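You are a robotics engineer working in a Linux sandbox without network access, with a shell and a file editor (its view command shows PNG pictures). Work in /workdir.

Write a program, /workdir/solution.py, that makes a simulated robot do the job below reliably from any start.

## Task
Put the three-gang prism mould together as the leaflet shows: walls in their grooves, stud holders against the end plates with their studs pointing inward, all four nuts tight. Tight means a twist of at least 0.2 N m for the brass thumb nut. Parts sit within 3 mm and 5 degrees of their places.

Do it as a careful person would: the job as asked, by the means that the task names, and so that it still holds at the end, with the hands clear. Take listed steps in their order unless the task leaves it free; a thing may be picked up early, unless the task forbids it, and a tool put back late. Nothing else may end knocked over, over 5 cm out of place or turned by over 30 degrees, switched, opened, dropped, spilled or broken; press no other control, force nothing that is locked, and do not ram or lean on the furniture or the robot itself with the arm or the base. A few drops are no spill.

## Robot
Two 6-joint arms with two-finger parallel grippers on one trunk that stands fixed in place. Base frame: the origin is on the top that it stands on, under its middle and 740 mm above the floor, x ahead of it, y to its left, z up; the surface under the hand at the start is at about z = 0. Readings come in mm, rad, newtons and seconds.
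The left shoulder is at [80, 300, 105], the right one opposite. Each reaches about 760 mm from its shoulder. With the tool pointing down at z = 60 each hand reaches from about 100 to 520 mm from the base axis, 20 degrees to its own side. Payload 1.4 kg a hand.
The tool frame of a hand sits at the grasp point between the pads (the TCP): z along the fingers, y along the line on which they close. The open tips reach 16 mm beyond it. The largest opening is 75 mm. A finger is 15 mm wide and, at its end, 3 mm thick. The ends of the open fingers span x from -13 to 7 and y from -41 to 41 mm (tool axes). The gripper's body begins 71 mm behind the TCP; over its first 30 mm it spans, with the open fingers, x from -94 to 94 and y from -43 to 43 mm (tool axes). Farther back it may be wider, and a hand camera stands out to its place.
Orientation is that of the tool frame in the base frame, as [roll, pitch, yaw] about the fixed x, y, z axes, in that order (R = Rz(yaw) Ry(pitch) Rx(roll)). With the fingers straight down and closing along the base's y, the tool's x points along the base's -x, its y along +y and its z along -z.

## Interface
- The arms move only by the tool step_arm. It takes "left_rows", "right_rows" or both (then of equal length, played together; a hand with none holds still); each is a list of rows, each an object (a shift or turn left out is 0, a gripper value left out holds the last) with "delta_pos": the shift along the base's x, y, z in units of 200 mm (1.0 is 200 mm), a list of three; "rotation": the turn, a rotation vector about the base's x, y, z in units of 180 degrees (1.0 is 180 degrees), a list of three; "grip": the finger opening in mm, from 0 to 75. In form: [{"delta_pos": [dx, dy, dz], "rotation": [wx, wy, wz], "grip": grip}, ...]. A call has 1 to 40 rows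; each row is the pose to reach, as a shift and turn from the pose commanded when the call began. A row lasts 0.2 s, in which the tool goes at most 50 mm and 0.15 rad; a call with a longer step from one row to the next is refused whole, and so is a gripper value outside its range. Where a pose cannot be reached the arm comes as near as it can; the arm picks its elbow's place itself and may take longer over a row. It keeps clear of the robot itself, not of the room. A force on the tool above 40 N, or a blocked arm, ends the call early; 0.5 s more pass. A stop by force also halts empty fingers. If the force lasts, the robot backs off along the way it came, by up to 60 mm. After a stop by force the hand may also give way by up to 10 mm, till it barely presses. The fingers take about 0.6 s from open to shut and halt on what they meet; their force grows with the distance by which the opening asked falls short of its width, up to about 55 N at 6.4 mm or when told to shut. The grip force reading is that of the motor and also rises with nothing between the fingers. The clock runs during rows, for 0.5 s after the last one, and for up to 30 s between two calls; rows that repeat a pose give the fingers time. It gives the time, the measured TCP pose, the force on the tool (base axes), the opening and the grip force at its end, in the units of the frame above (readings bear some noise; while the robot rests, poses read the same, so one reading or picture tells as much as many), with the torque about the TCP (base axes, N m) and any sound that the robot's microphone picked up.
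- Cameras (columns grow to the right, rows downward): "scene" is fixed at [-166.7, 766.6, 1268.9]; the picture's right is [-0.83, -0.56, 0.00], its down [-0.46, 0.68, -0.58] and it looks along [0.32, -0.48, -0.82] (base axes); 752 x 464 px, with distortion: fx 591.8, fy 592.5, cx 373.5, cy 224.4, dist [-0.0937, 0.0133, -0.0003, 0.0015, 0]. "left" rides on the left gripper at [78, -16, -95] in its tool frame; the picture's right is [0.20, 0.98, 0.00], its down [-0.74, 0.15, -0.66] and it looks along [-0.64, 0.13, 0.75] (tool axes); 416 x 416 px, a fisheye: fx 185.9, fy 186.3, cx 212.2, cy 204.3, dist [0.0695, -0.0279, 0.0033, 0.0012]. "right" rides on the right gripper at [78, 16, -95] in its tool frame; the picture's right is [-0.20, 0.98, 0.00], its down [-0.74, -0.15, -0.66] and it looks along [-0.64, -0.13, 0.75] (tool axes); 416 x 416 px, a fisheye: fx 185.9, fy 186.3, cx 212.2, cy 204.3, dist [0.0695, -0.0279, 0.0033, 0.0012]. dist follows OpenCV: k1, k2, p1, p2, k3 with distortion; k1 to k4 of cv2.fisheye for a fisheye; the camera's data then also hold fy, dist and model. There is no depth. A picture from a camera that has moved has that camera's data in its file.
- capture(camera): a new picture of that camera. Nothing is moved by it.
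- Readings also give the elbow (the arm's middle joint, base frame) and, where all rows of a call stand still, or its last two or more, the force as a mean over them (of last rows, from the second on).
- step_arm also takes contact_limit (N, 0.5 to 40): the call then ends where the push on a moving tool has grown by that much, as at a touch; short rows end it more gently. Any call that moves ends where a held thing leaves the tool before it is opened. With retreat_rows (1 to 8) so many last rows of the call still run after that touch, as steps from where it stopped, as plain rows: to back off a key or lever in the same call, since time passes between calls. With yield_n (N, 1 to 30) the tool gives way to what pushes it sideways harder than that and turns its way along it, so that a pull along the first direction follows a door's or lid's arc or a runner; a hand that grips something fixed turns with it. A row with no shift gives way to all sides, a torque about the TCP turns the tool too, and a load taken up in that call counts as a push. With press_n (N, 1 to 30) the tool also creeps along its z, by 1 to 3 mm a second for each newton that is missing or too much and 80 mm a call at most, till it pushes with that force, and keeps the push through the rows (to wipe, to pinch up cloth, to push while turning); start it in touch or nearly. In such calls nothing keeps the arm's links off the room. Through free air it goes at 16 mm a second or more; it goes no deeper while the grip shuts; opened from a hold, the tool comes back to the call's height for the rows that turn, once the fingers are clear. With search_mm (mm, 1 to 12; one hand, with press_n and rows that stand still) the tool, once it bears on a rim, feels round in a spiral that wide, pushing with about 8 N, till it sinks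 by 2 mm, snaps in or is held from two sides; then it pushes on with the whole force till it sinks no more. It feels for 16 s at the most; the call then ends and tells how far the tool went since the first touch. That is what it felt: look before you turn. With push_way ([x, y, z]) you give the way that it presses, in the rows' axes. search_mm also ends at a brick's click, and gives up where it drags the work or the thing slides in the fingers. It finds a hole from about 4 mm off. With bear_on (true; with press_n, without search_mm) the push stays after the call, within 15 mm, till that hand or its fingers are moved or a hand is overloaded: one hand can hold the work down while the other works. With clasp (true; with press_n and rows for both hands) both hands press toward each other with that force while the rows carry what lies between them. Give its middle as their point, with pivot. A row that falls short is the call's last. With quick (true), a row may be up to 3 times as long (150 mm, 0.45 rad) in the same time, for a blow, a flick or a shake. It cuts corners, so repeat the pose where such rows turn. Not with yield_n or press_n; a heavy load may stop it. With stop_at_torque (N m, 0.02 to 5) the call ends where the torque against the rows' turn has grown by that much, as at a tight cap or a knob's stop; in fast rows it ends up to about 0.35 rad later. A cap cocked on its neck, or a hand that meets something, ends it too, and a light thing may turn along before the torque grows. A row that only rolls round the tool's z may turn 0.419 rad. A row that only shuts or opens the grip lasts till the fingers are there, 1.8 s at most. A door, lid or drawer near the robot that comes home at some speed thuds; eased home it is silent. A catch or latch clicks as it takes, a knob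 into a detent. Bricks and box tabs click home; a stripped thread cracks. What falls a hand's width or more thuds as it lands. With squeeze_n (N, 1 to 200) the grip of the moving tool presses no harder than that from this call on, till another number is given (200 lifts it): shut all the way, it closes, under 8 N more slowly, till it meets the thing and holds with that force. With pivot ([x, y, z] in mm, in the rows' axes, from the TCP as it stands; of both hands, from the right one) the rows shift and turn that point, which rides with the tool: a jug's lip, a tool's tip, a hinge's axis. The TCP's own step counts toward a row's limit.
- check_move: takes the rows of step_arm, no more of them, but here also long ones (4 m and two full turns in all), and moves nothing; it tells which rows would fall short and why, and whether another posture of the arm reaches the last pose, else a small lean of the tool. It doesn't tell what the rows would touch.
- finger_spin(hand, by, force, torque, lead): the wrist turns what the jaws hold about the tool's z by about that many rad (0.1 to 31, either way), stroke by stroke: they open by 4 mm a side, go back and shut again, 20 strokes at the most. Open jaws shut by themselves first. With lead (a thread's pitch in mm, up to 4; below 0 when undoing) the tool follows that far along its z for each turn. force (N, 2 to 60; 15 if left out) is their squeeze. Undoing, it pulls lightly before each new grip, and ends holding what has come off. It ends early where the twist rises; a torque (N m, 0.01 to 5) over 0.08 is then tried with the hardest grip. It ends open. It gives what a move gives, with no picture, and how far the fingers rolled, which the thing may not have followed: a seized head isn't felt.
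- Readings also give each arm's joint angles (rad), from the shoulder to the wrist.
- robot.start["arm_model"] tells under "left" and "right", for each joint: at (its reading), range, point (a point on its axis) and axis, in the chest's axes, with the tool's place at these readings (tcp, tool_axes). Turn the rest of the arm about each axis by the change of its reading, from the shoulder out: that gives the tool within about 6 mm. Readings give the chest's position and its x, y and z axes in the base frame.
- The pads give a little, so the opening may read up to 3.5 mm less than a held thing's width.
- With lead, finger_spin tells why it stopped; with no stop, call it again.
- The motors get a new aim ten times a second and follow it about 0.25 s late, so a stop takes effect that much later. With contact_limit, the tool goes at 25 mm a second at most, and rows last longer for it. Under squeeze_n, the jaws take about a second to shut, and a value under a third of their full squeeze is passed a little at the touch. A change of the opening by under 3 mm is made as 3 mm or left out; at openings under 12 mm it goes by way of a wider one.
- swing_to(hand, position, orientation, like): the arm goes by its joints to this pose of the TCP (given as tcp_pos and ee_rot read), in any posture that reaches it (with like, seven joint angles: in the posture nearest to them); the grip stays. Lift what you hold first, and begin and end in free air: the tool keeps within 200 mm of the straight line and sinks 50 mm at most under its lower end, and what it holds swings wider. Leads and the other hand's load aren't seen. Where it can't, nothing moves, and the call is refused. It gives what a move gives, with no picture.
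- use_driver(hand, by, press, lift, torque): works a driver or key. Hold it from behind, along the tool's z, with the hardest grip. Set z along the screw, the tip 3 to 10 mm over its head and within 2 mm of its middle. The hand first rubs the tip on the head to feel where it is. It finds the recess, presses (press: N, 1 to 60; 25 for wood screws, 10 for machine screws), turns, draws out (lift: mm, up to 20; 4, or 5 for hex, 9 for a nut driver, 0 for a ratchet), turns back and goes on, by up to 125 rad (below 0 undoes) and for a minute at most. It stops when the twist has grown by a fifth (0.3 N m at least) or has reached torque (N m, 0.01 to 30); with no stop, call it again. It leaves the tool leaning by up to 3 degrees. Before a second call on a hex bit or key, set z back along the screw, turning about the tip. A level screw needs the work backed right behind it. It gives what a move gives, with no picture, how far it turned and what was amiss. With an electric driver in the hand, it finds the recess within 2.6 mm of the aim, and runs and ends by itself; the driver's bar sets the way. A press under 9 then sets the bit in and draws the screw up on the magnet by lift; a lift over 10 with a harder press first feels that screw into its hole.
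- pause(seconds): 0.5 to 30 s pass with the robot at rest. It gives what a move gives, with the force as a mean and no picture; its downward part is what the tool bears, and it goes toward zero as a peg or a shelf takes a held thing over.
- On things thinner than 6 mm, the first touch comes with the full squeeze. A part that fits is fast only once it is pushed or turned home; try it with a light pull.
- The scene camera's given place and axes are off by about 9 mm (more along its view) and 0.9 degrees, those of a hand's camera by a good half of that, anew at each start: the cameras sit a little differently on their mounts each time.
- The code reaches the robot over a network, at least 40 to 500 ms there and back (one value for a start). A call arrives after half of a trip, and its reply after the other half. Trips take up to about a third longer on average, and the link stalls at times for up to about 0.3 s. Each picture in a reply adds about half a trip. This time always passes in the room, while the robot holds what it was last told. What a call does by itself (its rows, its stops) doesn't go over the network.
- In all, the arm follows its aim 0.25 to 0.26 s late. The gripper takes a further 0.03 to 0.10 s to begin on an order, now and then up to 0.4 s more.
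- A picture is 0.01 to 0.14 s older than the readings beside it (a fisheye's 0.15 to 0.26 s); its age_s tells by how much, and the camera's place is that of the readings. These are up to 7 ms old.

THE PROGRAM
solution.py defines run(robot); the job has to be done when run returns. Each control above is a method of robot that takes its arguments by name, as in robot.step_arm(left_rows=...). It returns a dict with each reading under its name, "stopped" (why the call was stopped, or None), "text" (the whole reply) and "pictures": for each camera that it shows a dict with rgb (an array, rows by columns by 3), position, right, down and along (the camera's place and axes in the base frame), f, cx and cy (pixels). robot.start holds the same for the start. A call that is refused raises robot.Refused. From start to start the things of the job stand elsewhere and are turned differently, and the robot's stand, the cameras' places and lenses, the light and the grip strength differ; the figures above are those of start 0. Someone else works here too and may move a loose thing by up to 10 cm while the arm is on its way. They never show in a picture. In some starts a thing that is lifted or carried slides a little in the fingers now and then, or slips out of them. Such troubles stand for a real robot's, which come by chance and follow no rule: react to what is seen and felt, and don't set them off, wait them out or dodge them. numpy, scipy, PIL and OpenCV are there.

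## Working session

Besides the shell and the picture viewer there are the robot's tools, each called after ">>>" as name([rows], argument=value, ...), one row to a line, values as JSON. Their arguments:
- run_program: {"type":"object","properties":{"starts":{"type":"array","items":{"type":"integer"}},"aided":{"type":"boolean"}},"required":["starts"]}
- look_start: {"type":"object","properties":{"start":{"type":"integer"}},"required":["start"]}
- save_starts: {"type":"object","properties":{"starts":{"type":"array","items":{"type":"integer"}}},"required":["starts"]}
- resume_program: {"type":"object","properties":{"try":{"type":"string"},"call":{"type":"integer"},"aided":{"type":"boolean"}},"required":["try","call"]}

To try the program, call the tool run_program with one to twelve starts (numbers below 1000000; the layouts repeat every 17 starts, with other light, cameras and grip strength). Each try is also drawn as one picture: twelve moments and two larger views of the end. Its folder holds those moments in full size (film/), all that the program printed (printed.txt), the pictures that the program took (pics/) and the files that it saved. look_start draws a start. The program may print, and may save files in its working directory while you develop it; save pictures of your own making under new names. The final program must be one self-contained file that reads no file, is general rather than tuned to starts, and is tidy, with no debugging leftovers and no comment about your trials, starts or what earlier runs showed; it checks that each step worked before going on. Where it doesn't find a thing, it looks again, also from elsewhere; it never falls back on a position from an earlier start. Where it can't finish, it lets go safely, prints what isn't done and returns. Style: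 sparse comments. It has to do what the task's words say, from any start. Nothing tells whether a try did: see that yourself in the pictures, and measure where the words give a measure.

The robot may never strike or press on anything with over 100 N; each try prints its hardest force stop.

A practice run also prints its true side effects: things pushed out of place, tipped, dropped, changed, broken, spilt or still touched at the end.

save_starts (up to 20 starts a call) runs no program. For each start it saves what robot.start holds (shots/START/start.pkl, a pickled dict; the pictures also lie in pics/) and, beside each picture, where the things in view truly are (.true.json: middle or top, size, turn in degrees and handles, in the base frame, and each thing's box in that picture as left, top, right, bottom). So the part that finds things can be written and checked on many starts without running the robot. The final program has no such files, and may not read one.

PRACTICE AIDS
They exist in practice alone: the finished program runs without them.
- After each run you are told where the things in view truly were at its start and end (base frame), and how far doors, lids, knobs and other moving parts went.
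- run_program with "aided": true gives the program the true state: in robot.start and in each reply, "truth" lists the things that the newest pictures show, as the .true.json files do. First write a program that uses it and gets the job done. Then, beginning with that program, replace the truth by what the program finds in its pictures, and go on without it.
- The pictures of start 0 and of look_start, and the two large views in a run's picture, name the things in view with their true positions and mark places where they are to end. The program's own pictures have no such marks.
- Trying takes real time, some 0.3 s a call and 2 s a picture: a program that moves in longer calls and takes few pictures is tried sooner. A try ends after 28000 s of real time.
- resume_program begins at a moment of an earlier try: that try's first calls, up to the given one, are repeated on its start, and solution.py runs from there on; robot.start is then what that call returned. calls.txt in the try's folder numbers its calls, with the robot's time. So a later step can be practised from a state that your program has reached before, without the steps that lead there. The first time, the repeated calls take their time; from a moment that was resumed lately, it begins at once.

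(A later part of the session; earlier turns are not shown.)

```bash
cd /workdir; for d in runs/02[5-9]_* runs/03*; do f=$d/log.txt; [ -f $f ] || continue; n=$(grep -c "STOPPED.*left the tool" $f); last=$(tail -1 $f | cut -c1-30); echo "$d slips $n $last"; grep -A14 "STOPPED.*left the tool" $f | grep -E "STOPPED|LOST|found|weighed" | cut -c1-150 | sed 's/stopped in row/row/; s/; the commanded.*//' | head -12; done | grep -vE "slips 0" | head -90
```

```text
runs/025_start0 slips 1 [398 651s] TEXT stopped in row
[398 651s] STOPPED row 4 (right hand): the held thing left the tool
runs/032_start39 slips 1 [1078 2026s] END cpu 127.61 re
[281 570s] STOPPED row 5 (left hand): the held thing left the tool
[282 572s] LOST wall [462.37 210.64 121.64]
[285 575s] found wall [456. 207.   0.]
[285 575s] weighed wall [0.95, 0.48, 0.5] 77.38 [456. 207.  -3.] -103 [-0.01 -0.    1.  ]
runs/032_start40 slips 1 [993 1806s] END cpu 217.04 rea
[667 1122s] STOPPED row 7 (right hand): the held thing left the tool
[668 1123s] LOST holder [ 227.86 -120.26   25.35]
[671 1126s] found holder [ 234. -113.    0.]
[671 1126s] weighed holder [0.71, 0.42] 85.85 [ 234. -113.    0.] 57 [0.01 0.   1.  ]
runs/033_start42 slips 1 [1873 4167s] END cpu 594.19 re
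[384 749s] STOPPED row 6 (right hand): the held thing left the tool
[385 750s] LOST holder [ 306.38 -165.11   34.49]
[388 753s] found holder [ 303. -166.    8.]
[388 753s] weighed holder [0.38, 0.73] 71.36 [ 303. -165.    8.] 9 [0.   0.05 1.  ]
runs/033_start43 slips 1 [411 891s] END cpu 114.52 real
[222 533s] STOPPED row 4 (left hand): the held thing left the tool
[223 534s] LOST wall [227.8  219.03  99.8 ]
[226 538s] found wall [228. 220.   0.]
[226 538s] weighed wall [0.91, 0.53, 0.58] 70.81 [228. 220.  -1.] 93 [ 0. -0.  1.]
runs/033_start45 slips 2 [1113 2163s] END cpu 116.10 re
[311 625s] STOPPED row 9 (right hand): the held thing left the tool
[312 626s] LOST holder [415.79 -86.15 104.63]
[315 630s] found holder [412. -59.  10.]
[315 630s] weighed holder [0.83, 0.84] 56.57 [412. -59.  10.] -142 [ 0. -0.  1.]
[733 1391s] STOPPED row 7 (left hand): the held thing left the tool
[734 1392s] LOST nut [109.87 -14.05  25.52]
[737 1397s] found nut [113.  -9.   0.]
[737 1397s] weighed nut [0.86] 39.85 [113.  -9.  -4.] 158 [-0.  0.  1.]
runs/033_start46 slips 1 [1915 3234s] END cpu 213.08 re
[1516 2599s] STOPPED row 6 (right hand): the held thing left the tool
[1517 2600s] LOST bar [ 260.32 -121.23   25.75]
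[1520 2604s] found bar [ 256. -116.    0.]
[1520 2604s] weighed bar [0.89] 83.81 [ 256. -116.    9.] -135 [-0.02  0.    1.  ]
runs/033_start48 slips 3 [1352 2750s] END cpu 201.06 re
[304 617s] STOPPED row 4 (right hand): the held thing left the tool
[305 618s] LOST holder [ 428.13 -281.41   76.02]
[308 622s] weighed holder [0.64] 59.15 [ 380. -318.   16.] -139 [0.21 0.97 0.11]
[308 622s] weighed holder [0.59] 41.43 [ 380. -290.   16.] 130 [-0.13 -0.96  0.25]
[308 622s] found holder [ 380. -318.   16.]
[457 875s] STOPPED row 8 (right hand): the held thing left the tool
[458 876s] LOST holder [ 366.78 -195.84   93.14]
[461 880s] found holder [ 328. -248.   10.]
[461 880s] weighed holder [0.92] 53.00 [ 328. -248.   11.] 90 [-0.34  0.94  0.02]
[535 1004s] STOPPED row 9 (right hand): the held thing left the tool
[536 1005s] LOST holder [ 369.55 -392.21   41.58]
[539 1009s] found holder [ 382. -387.    7.]
runs/033_start49 slips 2 [721 1538s] END cpu 122.35 rea
[144 358s] STOPPED row 3 (left hand): the held thing left the tool
[145 359s] LOST end [315.92 451.6   67.5 ]
[148 363s] found end [296. 458.   0.]
[148 363s] weighed end [0.54, 0.86, 0.55] 122.60 [295. 459.  -2.] -41 [-0.01 -0.    1.  ]
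[622 1245s] STOPPED row 5 (right hand): the held thing left the tool
[623 1246s] LOST bar [ 530.22 -529.64   98.55]
[630 1258s] weighed bar [0.57] 254.53 [ 518. -523.   -3.] -116 [-0.    0.01  1.  ]
[630 1258s] found bar [ 518. -523.    0.]
```

```bash
cd /workdir; wc -l src/*.py; cat src/a_geometry.py src/b_shapes.py
```

```text
   169 src/a_geometry.py
   179 src/b_shapes.py
   308 src/c_view.py
   149 src/cc_hunt.py
   180 src/d_arm.py
   128 src/e_plan.py
   220 src/f_bench.py
   329 src/fa_survey.py
   343 src/g_handle.py
   293 src/h_job.py
  2298 total
from functools import cached_property, lru_cache
from itertools import islice, product

import cv2
import numpy as np
from scipy.spatial import ConvexHull, cKDTree
from scipy.spatial.transform import Rotation

X, Y, Z = np.eye(3)
DEG = np.pi / 180


# ---------------------------------------------------------------- geometry

def unit(v):
    return v / (np.linalg.norm(v, axis=-1, keepdims=True) + 1e-12)


def ramp(value, low, high):
    return np.clip((value - low) / (high - low), 0, 1)


def rot(vec):
    return Rotation.from_rotvec(vec).as_matrix()


def rotvec(R):
    return Rotation.from_matrix(R).as_rotvec()


def frame(pos=(0, 0, 0), turn=(0, 0, 0)):
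    """A 4x4 pose from a position and a rotation vector or matrix."""
    T = np.eye(4)
    T[:3, :3] = turn if np.ndim(turn) == 2 else rot(np.array(turn, float))
    T[:3, 3] = pos
    return T


def flat_pose(x, y, z, yaw):
    return frame((x, y, z), Z * yaw)


def inv(T):
    return frame(-T[:3, :3].T @ T[:3, 3], T[:3, :3].T)


def apply(T, points):
    """Points moved by a pose, or by each pose of a batch."""
    points = np.asarray(points, float)
    origin = T[..., :3, 3] if points.ndim == 1 or T.ndim == 2 else T[..., None, :3, 3]
    return points @ np.swapaxes(T[..., :3, :3], -1, -2) + origin


def shifted(T, d):
    T = np.array(T)
    T[..., :3, 3] += d
    return T


def turned(T, point, vec):
    """T turned about a point."""
    return frame(point, vec) @ frame(-np.asarray(point, float)) @ T


def nudged(T, d):
    """T shifted by d[:3] and turned about its own origin by d[3:], in the outer axes."""
    return frame(T[:3, 3] + d[:3], rot(d[3:]) @ T[:3, :3])


def gap(A, B):
    """The nudge that takes A to B."""
    return np.r_[B[:3, 3] - A[:3, 3], rotvec(B[:3, :3] @ A[:3, :3].T)]


def blend(A, B, t):
    return nudged(A, gap(A, B) * t)


def yaw_of(T):
    return np.arctan2(T[1, 0], T[0, 0])


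def wrap(a, period=2 * np.pi):
    return (a + period / 2) % period - period / 2


def turn_angle(a, b, axis):
    """The angle about the axis that takes a towards b."""
    a = a - (a @ axis)[..., None] * axis
    b = b - (b @ axis)[..., None] * axis
    return np.arctan2(np.cross(a, b) @ axis, np.sum(a * b, -1))


def axis_turns(axis, angles):
    K = np.cross(np.eye(3), axis)
    a = np.asarray(angles)[..., None, None]
    return np.eye(3) + np.sin(a) * K + (1 - np.cos(a)) * (K @ K)


class Chain:
    """Kinematics of one arm: a turntable, three parallel pitch joints, a yaw and a roll joint."""

    def __init__(self, model, chest):
        self.used = [i for i, a in enumerate(model["axis"]) if np.any(a)]
        pick = lambda key: np.array(model[key], float)[self.used]
        self.at, self.range = pick("at"), pick("range")
        self.axis = unit(pick("axis")) @ chest[:3, :3].T
        self.point = apply(chest, pick("point"))
        u, _, vt = np.linalg.svd(np.array(model["tool_axes"]).T)
        self.tool = chest @ frame(model["tcp"], u @ vt)
        a, p = self.axis, self.point
        self.wrist = p[5] + a[5] * ((p[4] - p[5]) @ a[5])
        self.straight = self.at[2] - turn_angle(p[2] - p[1], p[3] - p[2], a[1])

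    def links(self, q):
        """The motion of each link from the model's posture; q may be a batch."""
        q = np.asarray(q, float)
        T = np.broadcast_to(np.eye(4), q.shape[:-1] + (4, 4))
        out = []
        for j in range(6):
            S = np.zeros_like(T)
            S[..., :3, :3] = axis_turns(self.axis[j], q[..., j] - self.at[j])
            S[..., :3, 3] = self.point[j] - S[..., :3, :3] @ self.point[j]
            S[..., 3, 3] = 1
            T = T @ S
            out.append(T)
        return out

    def forward(self, q):
        return self.links(q)[-1] @ self.tool

    def joints(self, q):
        """Points on the joints' axes, and the axes."""
        links = self.links(q)
        points = [L[..., :3, :3] @ p + L[..., :3, 3] for L, p in zip(links, self.point)]
        axes = [L[..., :3, :3] @ a for L, a in zip(links, self.axis)]
        return np.stack(points, -2), np.stack(axes, -2)

    def jacobian(self, q):
        points, axes = self.joints(q)
        return np.vstack([np.cross(axes, self.forward(q)[:3, 3] - points).T, axes.T])

    def inverse(self, T):
        """Joint angles for a batch of poses, and the room left to full stretch (mm) and to the stops (rad)."""
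        a, p = self.axis, self.point
        M = T @ inv(self.tool)
        R = M[..., :3, :3]
        wrist = R @ self.wrist + M[..., :3, 3]
        d1 = turn_angle(self.wrist - p[0], wrist - p[0], a[0])
        back = axis_turns(a[0], -d1)
        R = back @ R
        wrist = (back @ (wrist - p[0])[..., None])[..., 0] + p[0]
        roll = R @ a[5]
        side = np.sign(np.cross(a[4], a[5]) @ a[1])
        d5 = side * (np.arcsin(np.clip(roll @ a[1], -1, 1)) - np.arcsin(a[5] @ a[1]))
        R5 = axis_turns(a[4], d5)
        pitch = turn_angle(R5 @ a[5], roll, a[1])
        Rp = axis_turns(a[1], pitch)
        d6 = turn_angle(a[4], np.swapaxes(Rp @ R5, -1, -2) @ R @ a[4], a[5])
        reach = wrist - Rp @ (self.wrist - p[3]) - p[1]
        upper, fore = p[2] - p[1], p[3] - p[2]
        l1, l2, r = np.linalg.norm(upper), np.linalg.norm(fore), np.linalg.norm(reach, axis=-1)
        bend0 = turn_angle(upper, fore, a[1])
        d3 = np.sign(bend0) * np.arccos(np.clip((r * r - l1 * l1 - l2 * l2) / (2 * l1 * l2), -1, 1)) - bend0
        d2 = turn_angle(upper + axis_turns(a[1], d3) @ fore, reach, a[1])
        q = self.at + np.stack([d1, d2, d3, pitch - d2 - d3, d5, d6], -1)
        middle = self.range.mean(1)
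        q = middle + wrap(q - middle)
        return q, l1 + l2 - r, np.minimum(q - self.range[:, 0], self.range[:, 1] - q).min(-1)


# ---------------------------------------------------------------- shapes of the parts (mm)

PLATE, HEIGHT, BAR = 10.0, 40.0, 10.0
STUD_X, STUD_Y, STUD_TOP = 95.0, 50.0, 68.0
GROOVES = (-75.0, -25.0, 25.0, 75.0)
BAYS = (-50.0, 0.0, 50.0)


class Shape:
    """Edge samples for fitting to pictures, and boxes that stand for the solid."""

    def __init__(self, spacing=3.0):
        self.spacing = spacing
        self.samples = np.zeros((0, 4, 3))
        self.tags = np.zeros(0, "U8")
        self.weights = np.zeros(0)
        self.rods = []
        self.boxes = np.zeros((0, 2, 3))

    def add(self, tag, weight, *columns):
        rows = np.stack(np.broadcast_arrays(*columns), 1).astype(float)
        self.weights = np.r_[self.weights, [weight] * len(rows)]
        self.samples = np.concatenate([self.samples, rows])
        self.tags = np.concatenate([self.tags, [tag] * len(rows)])

    def edge(self, a, b, face, other, tag):
        a, b = np.array(a, float), np.array(b, float)
        length = np.linalg.norm(b - a)
        n = max(1, int(round((length - 2) / self.spacing)))
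        t = 0.5 + (np.arange(n) - (n - 1) / 2) * max(length - 2, 0) / n / length
        bevel = 0.15 * (face + other) * (tag != "finger")
        self.add(tag, np.clip(np.sqrt(20 / n), 0.5, 2), a + t[:, None] * (b - a) - bevel, unit(b - a), face, other)

    def ring(self, centre, radius, face, tag, outward=True):
        n = max(10, int(2 * np.pi * radius / self.spacing))
        u = unit(np.cross(face, (0.3, 0.5, 0.7)))
        radial = axis_turns(face, np.arange(n) * 2 * np.pi / n) @ u
        self.add(tag, 1 if outward else 2, centre + radius * radial, np.cross(face, radial), face, radial if outward else face)

    def prism(self, outline, low, high):
        """An upright prism over a counter-clockwise outline."""
        corners = np.c_[np.array(outline, float), np.zeros(len(outline))]
        along = unit(np.roll(corners, -1, 0) - corners)
        sides = np.cross(along, Z)
        for i, a in enumerate(corners):
            b = corners[(i + 1) % len(corners)]
            self.edge(a + high * Z, b + high * Z, Z, sides[i], "top")
            self.edge(a + low * Z, b + low * Z, -Z, sides[i], "foot")
            if np.cross(along[i - 1], along[i])[2] > 0.9:
                self.edge(a + low * Z, a + high * Z, sides[i - 1], sides[i], "upright")

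    def box(self, low, high):
        self.boxes = np.concatenate([self.boxes, [[low, high]]])

    def block(self, x, y, low, high):
        self.prism([(-x, -y), (x, -y), (x, y), (-x, y)], low, high)
        self.box((-x, -y, low), (x, y, high))

    def rod(self, a, b, radius, tag="rod"):
        self.rods.append((np.array(a, float), np.array(b, float), radius, tag))

    def edges_from(self, eye):
        """Points, tangents, tags and weights of the edges that face an eye given in the shape's frame."""
        P, tangent, face, other = np.moveaxis(self.samples, 1, 0)
        sight = unit(eye - P)
        facing = np.maximum(np.sum(face * sight, 1), np.sum(other * sight, 1))
        weights = self.weights * np.clip(facing / 0.3, 0, 1) * np.where(self.tags == "foot", 0.6, 1)
        parts = [[column[facing > 0.05] for column in (P, tangent, self.tags, weights)]]
        for a, b, radius, tag in self.rods:
            axis = unit(b - a)
            out = (eye - a) - axis * ((eye - a) @ axis)
            c = radius / max(np.linalg.norm(out), radius * 1.001)
            n = max(2, int(np.linalg.norm(b - a) / self.spacing))
            line = a + ((np.arange(n) + 0.5) / n)[:, None] * (b - a)
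            for s in (-1, 1):
                rim = radius * (c * unit(out) + s * np.sqrt(1 - c * c) * np.cross(axis, unit(out)))
                parts.append((line + rim, np.tile(axis, (n, 1)), np.array([tag] * n), np.full(n, min(1, 1.5 * np.sqrt(1 - c * c)))))
        return [np.concatenate(column) for column in zip(*parts)]


def rounded(x, y, radius):
    return [((x - radius) * sx + radius * np.cos(a), (y - radius) * sy + radius * np.sin(a))
            for k, (sx, sy) in enumerate([(1, 1), (-1, 1), (-1, -1), (1, -1)])
            for a in (k + np.linspace(0, 1, 4)) * np.pi / 2]


def make_shapes():
    """Every long part lies along its x; a part's origin is the middle of its foot."""
    base = Shape(4.0)
    base.prism(rounded(125, 100, 8), 0, PLATE)
    base.box((-123, -98, 0), (123, 98, PLATE))
    for x in (-STUD_X, STUD_X):
        for y in (-STUD_Y, STUD_Y):
            base.rod((x, y, PLATE + 1), (x, y, STUD_TOP - 2), 3.0)
            base.box((x - 2, y - 2, PLATE), (x + 2, y + 2, STUD_TOP))

    end = Shape()
    notches = [c for g in GROOVES[::-1] for c in ((g + 5.5, 7), (g + 5.5, 3), (g - 5.5, 3), (g - 5.5, 7))]
    end.prism([(-88, -7), (88, -7), (88, 7)] + notches + [(-88, 7)], 0, HEIGHT)
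    end.box((-88, -7, 0), (88, 3, HEIGHT))
    limits = [-88] + [g + s for g in GROOVES for s in (-5.5, 5.5)] + [88]
    for a, b in zip(limits[::2], limits[1::2]):
        end.box((a, 2, 0), (b, 7, HEIGHT))

    bar = Shape()
    bar.block(88, 15, 0, BAR)
    for x in (-STUD_Y, STUD_Y):
        end.ring(np.array((x, 0, HEIGHT)), 3.3, Z, "hole", outward=False)
        bar.ring(np.array((x, 0, BAR)), 3.3, Z, "hole", outward=False)

    wall = Shape()
    wall.block(91.5, 5, 0, HEIGHT)

    holder = Shape(2.0)
    holder.block(19.5, 4, 0, 39)
    holder.rod((0, 5, 19.5), (0, 18, 19.5), 3.0)
    holder.box((-2, 4, 17.5), (2, 19, 21.5))

    nut = Shape(2.0)
    nut.ring(16 * Z, 13, Z, "top")
    nut.ring(5.3 * Z, 13, -Z, "foot")
    nut.ring(16 * Z, 2.9, Z, "hole", outward=False)
    nut.rod(6 * Z, 15 * Z, 13, "upright")
    nut.box((-11.5, -5.5, 0), (11.5, 5.5, 16))
    nut.box((-5.5, -11.5, 0), (5.5, 11.5, 16))
    nut.box((-9, -9, 0), (9, 9, 16))

    rack = Shape(4.0)
    rack.block(64, 90, 0, 8)
    for slot in (-60, 0, 60):
        for y in (slot - 7.5, slot + 7.5):
            rack.prism([(-60, y - 3), (60, y - 3), (60, y + 3), (-60, y + 3)], 8, 16)
            rack.box((-60, y - 3, 8), (60, y + 3, 16))

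    leaflet = Shape(10.0)
    leaflet.block(210, 150, -3, 0)
    leaflet.box((-210, -150, -90), (210, 150, 0))
    leaflet.box((-210, -90, -175), (210, 30, 0))
    return dict(base=base, end=end, wall=wall, holder=holder, bar=bar, nut=nut, rack=rack, leaflet=leaflet)


SHAPES = make_shapes()
BARE_HOLDER = Shape()
BARE_HOLDER.box(*SHAPES["holder"].boxes[0])


def blocked(points, eye, boxes):
    """Which points the boxes hide from the eye."""
    d = (eye - points)[:, None]
    d = np.where(np.abs(d) < 1e-9, 1e-9, d)
    a = (boxes[:, 0] + 0.25 - points[:, None]) / d
    b = (boxes[:, 1] - 0.25 - points[:, None]) / d
    enter, leave = np.minimum(a, b).max(-1), np.maximum(a, b).min(-1)
    return ((enter < leave) & (leave > 0) & (enter < 1)).any(1)


# The hand, in the tool's frame. A finger's points are (x, thickness from its pad, z).
FINGER_OUTLINE = [(-46.6, 1.7, -30.6), (-16.8, 0, 4), (-5.1, 0, 16.4), (4.8, 0, 16.4),
                  (6.2, 2.1, 16.4), (6.2, 7.1, -11.3), (6.6, 23.1, -50.8)]
FINGER_HULLS = [[(x, t, z) for x, z, thick in levels for t in (0, thick)] for levels in (
    [(6.5, 16.5, 2.3), (-5.2, 16.5, 2.3), (-17, 4, 4), (6.5, -11.3, 7.3), (-30, -11.3, 6)],
    [(6.5, -11.3, 7.3), (-30, -11.3, 6), (7, -51, 25), (7, -72, 25), (-68, -58, 20), (-68, -72, 20)])]
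RAIL = [(x, y, z) for x in (-94, 4) for y in (-45, 45) for z in (-58, -95)]


def finger_points(points, side, opening):
    points = np.array(points, float)
    return np.c_[points[:, 0], side * (points[:, 1] + opening / 2), points[:, 2]]


def finger_shape(opening):
    shape = Shape(2.0)
    for side in (-1, 1):
        corners = finger_points(FINGER_OUTLINE, side, opening)
        for a, b in zip(corners, corners[1:]):
            shape.edge(a, b, X, X, "finger")
    return shape
```

```bash
cd /workdir; cat src/d_arm.py src/e_plan.py
```

```text
# ---------------------------------------------------------------- one arm

DOWN = np.diag([-1.0, 1.0, -1.0])
STIFFNESS = np.array([80.0, 80.0, 80.0, 10.0, 10.0, 10.0])
FRICTION = np.array([6, 11, 10, 7, 7, 7]) / 1000
# Joint offsets (rad), give of the four loaded joints (rad per N m) and shift of the arm's foot (mm).
ERROR_MEAN = np.r_[np.zeros(6), 0.0015, 0.008, 0.011, 0.015, np.zeros(3)]
ERROR_SPREAD = np.r_[0.02, 0.02, 0.03, 0.045, 0.035, 0.035, 0.002, 0.004, 0.008, 0.01, 8, 5, 6]


class Trouble(Exception):
    """A step did not work out."""


class Blocked(Trouble):
    """A move was not begun, for want of room."""


def camera_mount(name):
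    side = 1 if name == "right" else -1
    along = unit(np.array([-0.643, -0.133 * side, 0.7545]))
    right = np.array([-0.203 * side, 0.979, 0])
    right = unit(right - along * (along @ right))
    return frame((78, 16 * side, -95), np.stack([right, np.cross(along, right), along], 1))


class Arm:
    """Moves an arm by its joints, and corrects its readings by a model of its errors that pictures teach."""

    def __init__(self, robot, name):
        self.robot, self.name = robot, name
        self.side = 1 if name == "left" else -1
        chest = frame(robot.start["chest position"], np.array(robot.start["chest axes"], float).T)
        self.chain = Chain(robot.start["arm_model"][name], chest)
        self.error = ERROR_MEAN.copy()
        self.mount = camera_mount(name)
        self.take(None, None)
        self.view = None
        self.opening = 75.0
        self.home = self.chain.inverse(frame(self.chain.point[0] * (1, 1, 0), Z * self.side * 0.7) @ frame((138, 0, 180), rot(-0.55 * Y) @ DOWN))[0]
        self.parked = True
        self.note(robot.start)
        self.aim = self.q.copy()

    def note(self, reply):
        read = lambda key: reply[self.name + key]
        pose = frame(read("_tcp_pos"), Rotation.from_euler("xyz", read("_ee_rot")).as_matrix())
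        q = np.array(read("_joint angles"), float)[self.chain.used]
        trust = np.repeat((0.0007 / 0.15, 0.0007 / 0.001), 3)
        J = trust[:, None] * self.chain.jacobian(q)
        self.q = q + np.linalg.solve(J.T @ J + np.eye(6), J.T @ (trust * gap(self.chain.forward(q), pose)))
        self.width, self.force = read("_gripper_width"), np.array(read("_contact_force"), float)
        self.reply = reply

    def call(self, control, **arguments):
        try:
            self.note(getattr(self.robot, control)(**arguments))
        except self.robot.Refused as refusal:
            raise Trouble("the %s arm refused a move (%s)" % (self.name, refusal))

    def torques(self, q, own=True):
        """Gravity's torque on each joint (N m) from the load and, if asked, the arm's own weight."""
        points, axes = self.chain.joints(q)
        tool = self.chain.forward(q)
        weights = [(apply(tool, self.load[1]), self.load[0], 6)]
        if own:
            weights += [(points[..., 1:3, :].mean(-2), 1.2, 2), (points[..., 2:4, :].mean(-2), 1.0, 3), (points[..., 3, :], 0.45, 4),
                        (apply(tool, (-44, 0, -166)), 0.4, 5), (apply(tool, (-35, 0, -100)), 0.9, 6)]
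        return sum(np.sum(axes * np.cross(at[..., None, :] - points, -0.00981 * mass * Z), -1) * (np.arange(6) < borne)
                   for at, mass, borne in weights)

    def bend(self, q):
        return self.error[:6] + np.r_[0, self.error[6:10], 0] * self.torques(q)

    def pose(self, q=None):
        """Where the tool truly is at these readings of the joints."""
        q = self.q if q is None else q
        return shifted(self.chain.forward(q + self.bend(q)), self.error[10:])

    def error_slope(self, q):
        J = self.chain.jacobian(q + self.bend(q))
        return np.hstack([J, (J * self.torques(q))[:, 1:5], np.eye(6)[:, :3]])

    def solve(self, T):
        """Joint readings for a batch of tool poses, and the room (rad) that is left to the joints' stops."""
        true, stretch, _ = self.chain.inverse(shifted(T, -self.error[10:]))
        q = true - self.bend(true - self.bend(true))
        low, high = self.chain.range.T
        low = np.maximum(low, np.where(np.arange(6) == 2, self.chain.straight + 0.2, low))
        room = np.minimum(q - low, high - q).min(-1)
        return q, np.where(stretch > 1, room, stretch / 200 - 0.2)

    def bones(self, q):
        """Points along the turntable, the upper arm, the forearm (eight each) and the wrist."""
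        points = np.moveaxis(self.chain.joints(q)[0] + self.error[10:], -2, 0)
        return np.concatenate([np.linspace(a, b, n, axis=-2) for a, b, n in zip(points, points[1:], (8, 8, 8, 3))], -2)

    def body(self):
        """Balls that cover the arm and its hand."""
        bones, hand = self.bones(self.q), hand_balls(self.name, self.opening)
        return np.vstack([bones, apply(self.pose(), hand[:, :3])]), np.r_[np.full(len(bones), 48), hand[:, 3] + 6]

    def aim_for(self, q):
        """The command under which the joints come to these readings with the load."""
        return q - self.torques(q, own=False) / STIFFNESS

    def drag(self, q):
        """How far the joints trail their command by friction."""
        return FRICTION + 0.15 * np.abs(self.aim_for(q) - q)

    def strides(self, path):
        """The length of each step of a path: its shift in mm, or a like measure of its turn."""
        steps = np.diff(self.chain.forward(path), axis=0)
        return np.maximum(np.linalg.norm(steps[:, :3, 3], axis=1), 219 * np.linalg.norm(steps[:, :3, :3], axis=(1, 2)))

    def play(self, aims, grip=None, **options):
        """Commands these joint angles, one to a row; False if the arm fell short or met the torque it was to stop at."""
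        if grip is not None:
            self.opening = grip
        knots = np.vstack([self.aim, np.clip(np.atleast_2d(aims), *(self.chain.range + (0.01, -0.01)).T)])
        counts = 1 + (self.strides(knots) / (128 if options.get("quick") else 43)).astype(int)
        aims = np.vstack([np.linspace(a, b, count + 1)[1:] for a, b, count in zip(knots, knots[1:], counts)])
        while len(aims):
            start = self.chain.forward(self.aim)
            steps = np.array([gap(start, T) for T in self.chain.forward(aims[:40])])
            for step, before in zip(steps[1:, 3:], steps[:, 3:]):
                step -= 2 * np.pi * unit(step) * (np.linalg.norm(step - before) > np.pi)
            rows = [dict(delta_pos=list(d[:3] / 200), rotation=list(d[3:] / np.pi)) for d in steps]
            if grip is not None:
                rows[0]["grip"] = float(grip)
            self.call("step_arm", **{self.name + "_rows": rows}, **options)
            self.aim, aims = aims[len(steps) - 1], aims[len(steps):]
            stopped = self.reply["stopped"]
            if stopped or "out of reach" in self.reply["text"]:
                self.anchor(self.aim_for(self.q))
                if stopped and "stop_at_torque" not in options:
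                    raise Trouble(stopped)
                return False
        return True

    def glide(self, aims, speed=200.0, rest=0, **options):
        """Commands a path through these joint angles that starts and ends gently (speed in mm/s)."""
        knots = np.vstack([self.aim, aims])
        t = np.linspace(0, len(knots) - 1, 20 * len(knots))
        path = np.stack([np.interp(t, np.arange(len(knots)), column) for column in knots.T], 1)
        length = np.r_[0, np.cumsum(self.strides(path) + 1e-9)]
        count = int(np.ceil(length[-1] / (0.2 * speed))) + (2 if length[-1] > 0.2 * speed else 0)
        pace = np.minimum(1, np.minimum(np.arange(count) + 0.6, np.arange(count)[::-1] + 0.6) / 2)
        marks = np.cumsum(pace) / pace.sum() * length[-1]
        rows = np.stack([np.interp(marks, length, column) for column in path.T], 1)
        return self.play(np.vstack([rows] + [rows[-1]] * rest), **options)

    def anchor(self, aim):
        """Gives an absolute command, after a call that has moved the command by itself."""
        self.aim = np.clip(aim, *(self.chain.range + (0.01, -0.01)).T)
        T = self.chain.forward(self.aim)
        self.call("swing_to", hand=self.name, position=list(T[:3, 3]), like=list(self.reply[self.name + "_joint angles"]),
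                  orientation=list(Rotation.from_matrix(T[:3, :3]).as_euler("xyz")))

    def press(self, aims, force):
        """Commands these joint angles while pushing down, and then rests on what it has met."""
        self.play(aims, press_n=force, push_way=[0, 0, -1])
        self.anchor(self.q)

    def grip(self, opening, squeeze=200):
        self.play(self.aim, opening, squeeze_n=squeeze)

    def take(self, part, held):
        """Notes what the hand carries, and its pose in the tool's frame."""
        self.part, self.held, self.taken = part, held, held
        self.load = (KINDS[part.kind].mass, apply(held, middle_of(part.kind))) if part else (0.0, np.zeros(3))

    def look(self):
        view = View(self.robot.capture(camera=self.name)["pictures"][self.name])
        view.pose = self.pose() @ self.mount
        mask_hand(view, self.mount, self.width)
        self.view = view
        return view


# ---------------------------------------------------------------- room to move, grasps

def hand_balls(name, opening):
    """Centres and radii of balls that cover the hand, in the tool's frame."""
    levels = [(16.5, -5, 2.3), (11, -10, 3.3), (5, -16, 4.4), (-3, -23, 5.8), (-11, -30, 7.3), (-20, -38, 11), (-30, -46, 15),
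              (-40, -55, 19), (-50, -64, 23)]
    finger = [(x, t, z) for z, far, thick in levels for x in np.linspace(far, 6.4, int((6.4 - far) / 7) + 2) for t in (0, thick)]
    balls = [np.c_[finger_points(finger, side, opening), np.zeros(len(finger))] for side in (-1, 1)]
    y = camera_mount(name)[1, 3]
    body = [(x, y, -74, 18) for x in (-82, -60, -38, -14) for y in (-33, -11, 11, 33)]
    body += [(80, y, -100, 28), (50, 0.7 * y, -115, 18), (20, 0.4 * y, -125, 18), (-44, 0, -110, 42), (-44, 0, -155, 42), (-44, 0, -205, 62)]
    return np.vstack(balls + [body])


def part_balls(kind, radius):
    """Balls of this radius over a part's boxes."""
    grids = [np.stack(np.meshgrid(*[np.linspace(a, b, int((b - a) / 13) + 2) for a, b in box.T]), -1).reshape(-1, 3)
             for box in SHAPES[kind].boxes]
    points = np.vstack(grids)
    return np.c_[points, np.full(len(points), radius)]


def clearance(centres, radii, obstacles, floor=True):
    """For each set of balls in a batch, the least distance (up to 30 mm) to the table and the obstacles."""
    least = np.minimum((centres[..., 2] - radii).min(-1), 30) if floor else np.full(centres.shape[:-2], 30.0)
    flat, radii = centres.reshape(-1, 3), np.broadcast_to(radii, centres.shape[:-1]).ravel()
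    owner = np.repeat(np.arange(least.size), centres.shape[-2])
    least = np.array(least).ravel()
    low, high = flat.min(0) - 95, flat.max(0) + 95
    for boxes, T in obstacles:
        corners = apply(T, boxes.mean((0, 1))) + np.outer((-1, 1), np.abs(T[:3, :3]) @ np.ptp(boxes, axis=(0, 1)))
        if (corners[0] > high).any() or (corners[1] < low).any():
            continue
        local = apply(inv(T), flat)
        outside = np.maximum(boxes[:, 0].min(0) - local, local - boxes[:, 1].max(0)).max(1)
        near = np.flatnonzero(outside - radii < least[owner])
        d = np.maximum(boxes[:, 0] - local[near, None], local[near, None] - boxes[:, 1])
        distance = np.linalg.norm(np.maximum(d, 0), axis=-1) + np.minimum(d.max(-1), 0)
        np.minimum.at(least, owner[near], distance.min(1) - radii[near])
    return least.reshape(centres.shape[:-2])


def room_for(balls, poses, obstacles, floor=True):
    return clearance(apply(poses, balls[:, :3]), balls[:, 3], obstacles, floor)


def grasps(eye, tips, tilts, shifts=(0,), yaws=(0,)):
    """Tool poses that close along an upright part's y, with the fingertips at these heights and the camera above eye, and their costs."""
    corners = finger_points(FINGER_OUTLINE[1:4] + [(6.4, 0, 16.4)], 1, 0)
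    poses, costs = [], []
    for tip, yaw, tilt, shift in product(tips, yaws, tilts, shifts):
        R = rot(Y * tilt * DEG) @ DOWN
        pad = R @ (0, 0, 6 if tip < 15 else 11)
        poses.append(frame(turn=Z * yaw * DEG) @ frame((shift - pad[0], 0, tip - (corners @ R.T)[:, 2].min()), R))
        costs.append((tilt / 20) ** 2 + abs(shift) / 8 + (tip - tips[0]) / 6)
    sighted = apply(np.array(poses), camera_mount("left")[:3, 3])[:, 2] > eye
    return np.array(poses)[sighted], np.array(costs)[sighted]


ON_BACK = frame((0, 19.5, 4), 90 * DEG * X)


def holder_grasps():
    """Grasps by the faces, with the fingers midway between the walls of a bay, and by the stud for a holder that lies on its back."""
    faces, costs = grasps(75, (29,), TILTS, yaws=(0, 180))
    corners = finger_points(FINGER_OUTLINE, 1, 0)
    outline = apply(faces, np.linspace(corners[:-1], corners[1:], 30).reshape(-1, 3))
    across = np.ma.masked_where(outline[..., 2] > HEIGHT + 2.5, outline[..., 0])
    faces[:, 0, 3] -= (across.min(1) + across.max(1)) / 2
    narrow = np.array(across.max(1) - across.min(1) < 31)
    stud = grasps(0, (10.5,), (-48, -20, 0, 20, 44), yaws=(90, 270))
    poses, costs = np.concatenate([faces[narrow], inv(ON_BACK) @ stud[0]]), np.r_[costs[narrow], stud[1]]
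    return poses[poses[:, 2, 2] < 0.01], costs[poses[:, 2, 2] < 0.01]


class Kind:
    """How a kind of part is handled: its name, its mass (kg), its width between the pads, how deep it goes into its seat,
    its grasps, and the turns (degrees) that leave it looking the same."""

    def __init__(self, name, mass, width, depth, holds, *turns):
        self.name, self.mass, self.depth = name, mass, depth
        self.grasps, self.costs = holds
        self.widths = np.where(np.abs(self.grasps[:, 1, 1]) > 0.5, width, 6)
        self.turns = np.array([np.eye(3)] + [rot(v * DEG) for v in turns])


TILTS = range(-42, 43, 6)
FLIPS = (180 * X, 180 * Y, 180 * Z)
KINDS = dict(end=Kind("end plate", 0.70, 14, 58, grasps(76, (12, 21), TILTS, (0, -9, 9, -18, 18), (0, 180)), 180 * Y),
             wall=Kind("wall", 0.57, 10, 40, grasps(76, (12, 21), TILTS, (0, -9, 9, -18, 18)), *FLIPS),
             holder=Kind("stud holder", 0.11, 8, 40, holder_grasps(), 90 * Y, 180 * Y, 270 * Y),
             bar=Kind("clamp bar", 0.40, 30, 18, grasps(46, (2.5,), range(-24, 25, 6), (0, -8, 8)), *FLIPS),
             nut=Kind("thumb nut", 0.07, 26, 8, grasps(30, (4,), range(-48, 49, 6)), *[a * Z for a in range(10, 360, 10)]))


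def twins(kind, pose):
    """The poses that look the same as this one and stand as nearly upright as any of them."""
    poses = np.array([pose @ frame(middle_of(kind), R) @ frame(-middle_of(kind)) for R in KINDS[kind].turns])
    return poses[poses[:, 2, 2] > poses[:, 2, 2].max() - 0.1]


def seats(kind):
    """The places of a kind of part, in the base plate's frame."""
    if kind == "end":
        return [flat_pose(s * STUD_X, 0, PLATE, s * np.pi / 2) for s in (1, -1)]
    if kind == "wall":
        return [flat_pose(0, y, PLATE, 0) for y in GROOVES]
    if kind == "holder":
        return [flat_pose(s * (STUD_X - 11), y, PLATE, s * np.pi / 2) for s in (1, -1) for y in BAYS]
    if kind == "bar":
        return [flat_pose(s * STUD_X, 0, PLATE + HEIGHT, np.pi / 2) for s in (1, -1)]
    return [flat_pose(x, y, PLATE + HEIGHT + BAR, 0) for x in (STUD_X, -STUD_X) for y in (STUD_Y, -STUD_Y)]


def hold_costs(arm, tools, obstacles, lift, opening):
    """How awkward each of these tool poses is, also when lifted; infinite where it cannot be taken."""
    stack = np.stack([tools, shifted(tools, Z * lift)])
    q, room = arm.solve(stack)
    costs = np.where(room.min(0) > 0.05, 0.1 / np.maximum(room.min(0), 0.05), np.inf) + 4 * ramp(-arm.side * q[0, ..., 0], 1.1, 1.45)
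    opening = np.broadcast_to(opening, costs.shape)
    for width in np.unique(opening) if obstacles is not None else ():
        good = np.isfinite(costs) & (opening == width)
        if good.any():
            clear = room_for(hand_balls(arm.name, width), stack[:, good], obstacles).min(0)
            costs[good] += np.where(clear > 1.2, 3 / np.maximum(clear, 1.2), np.inf)
    return costs
```

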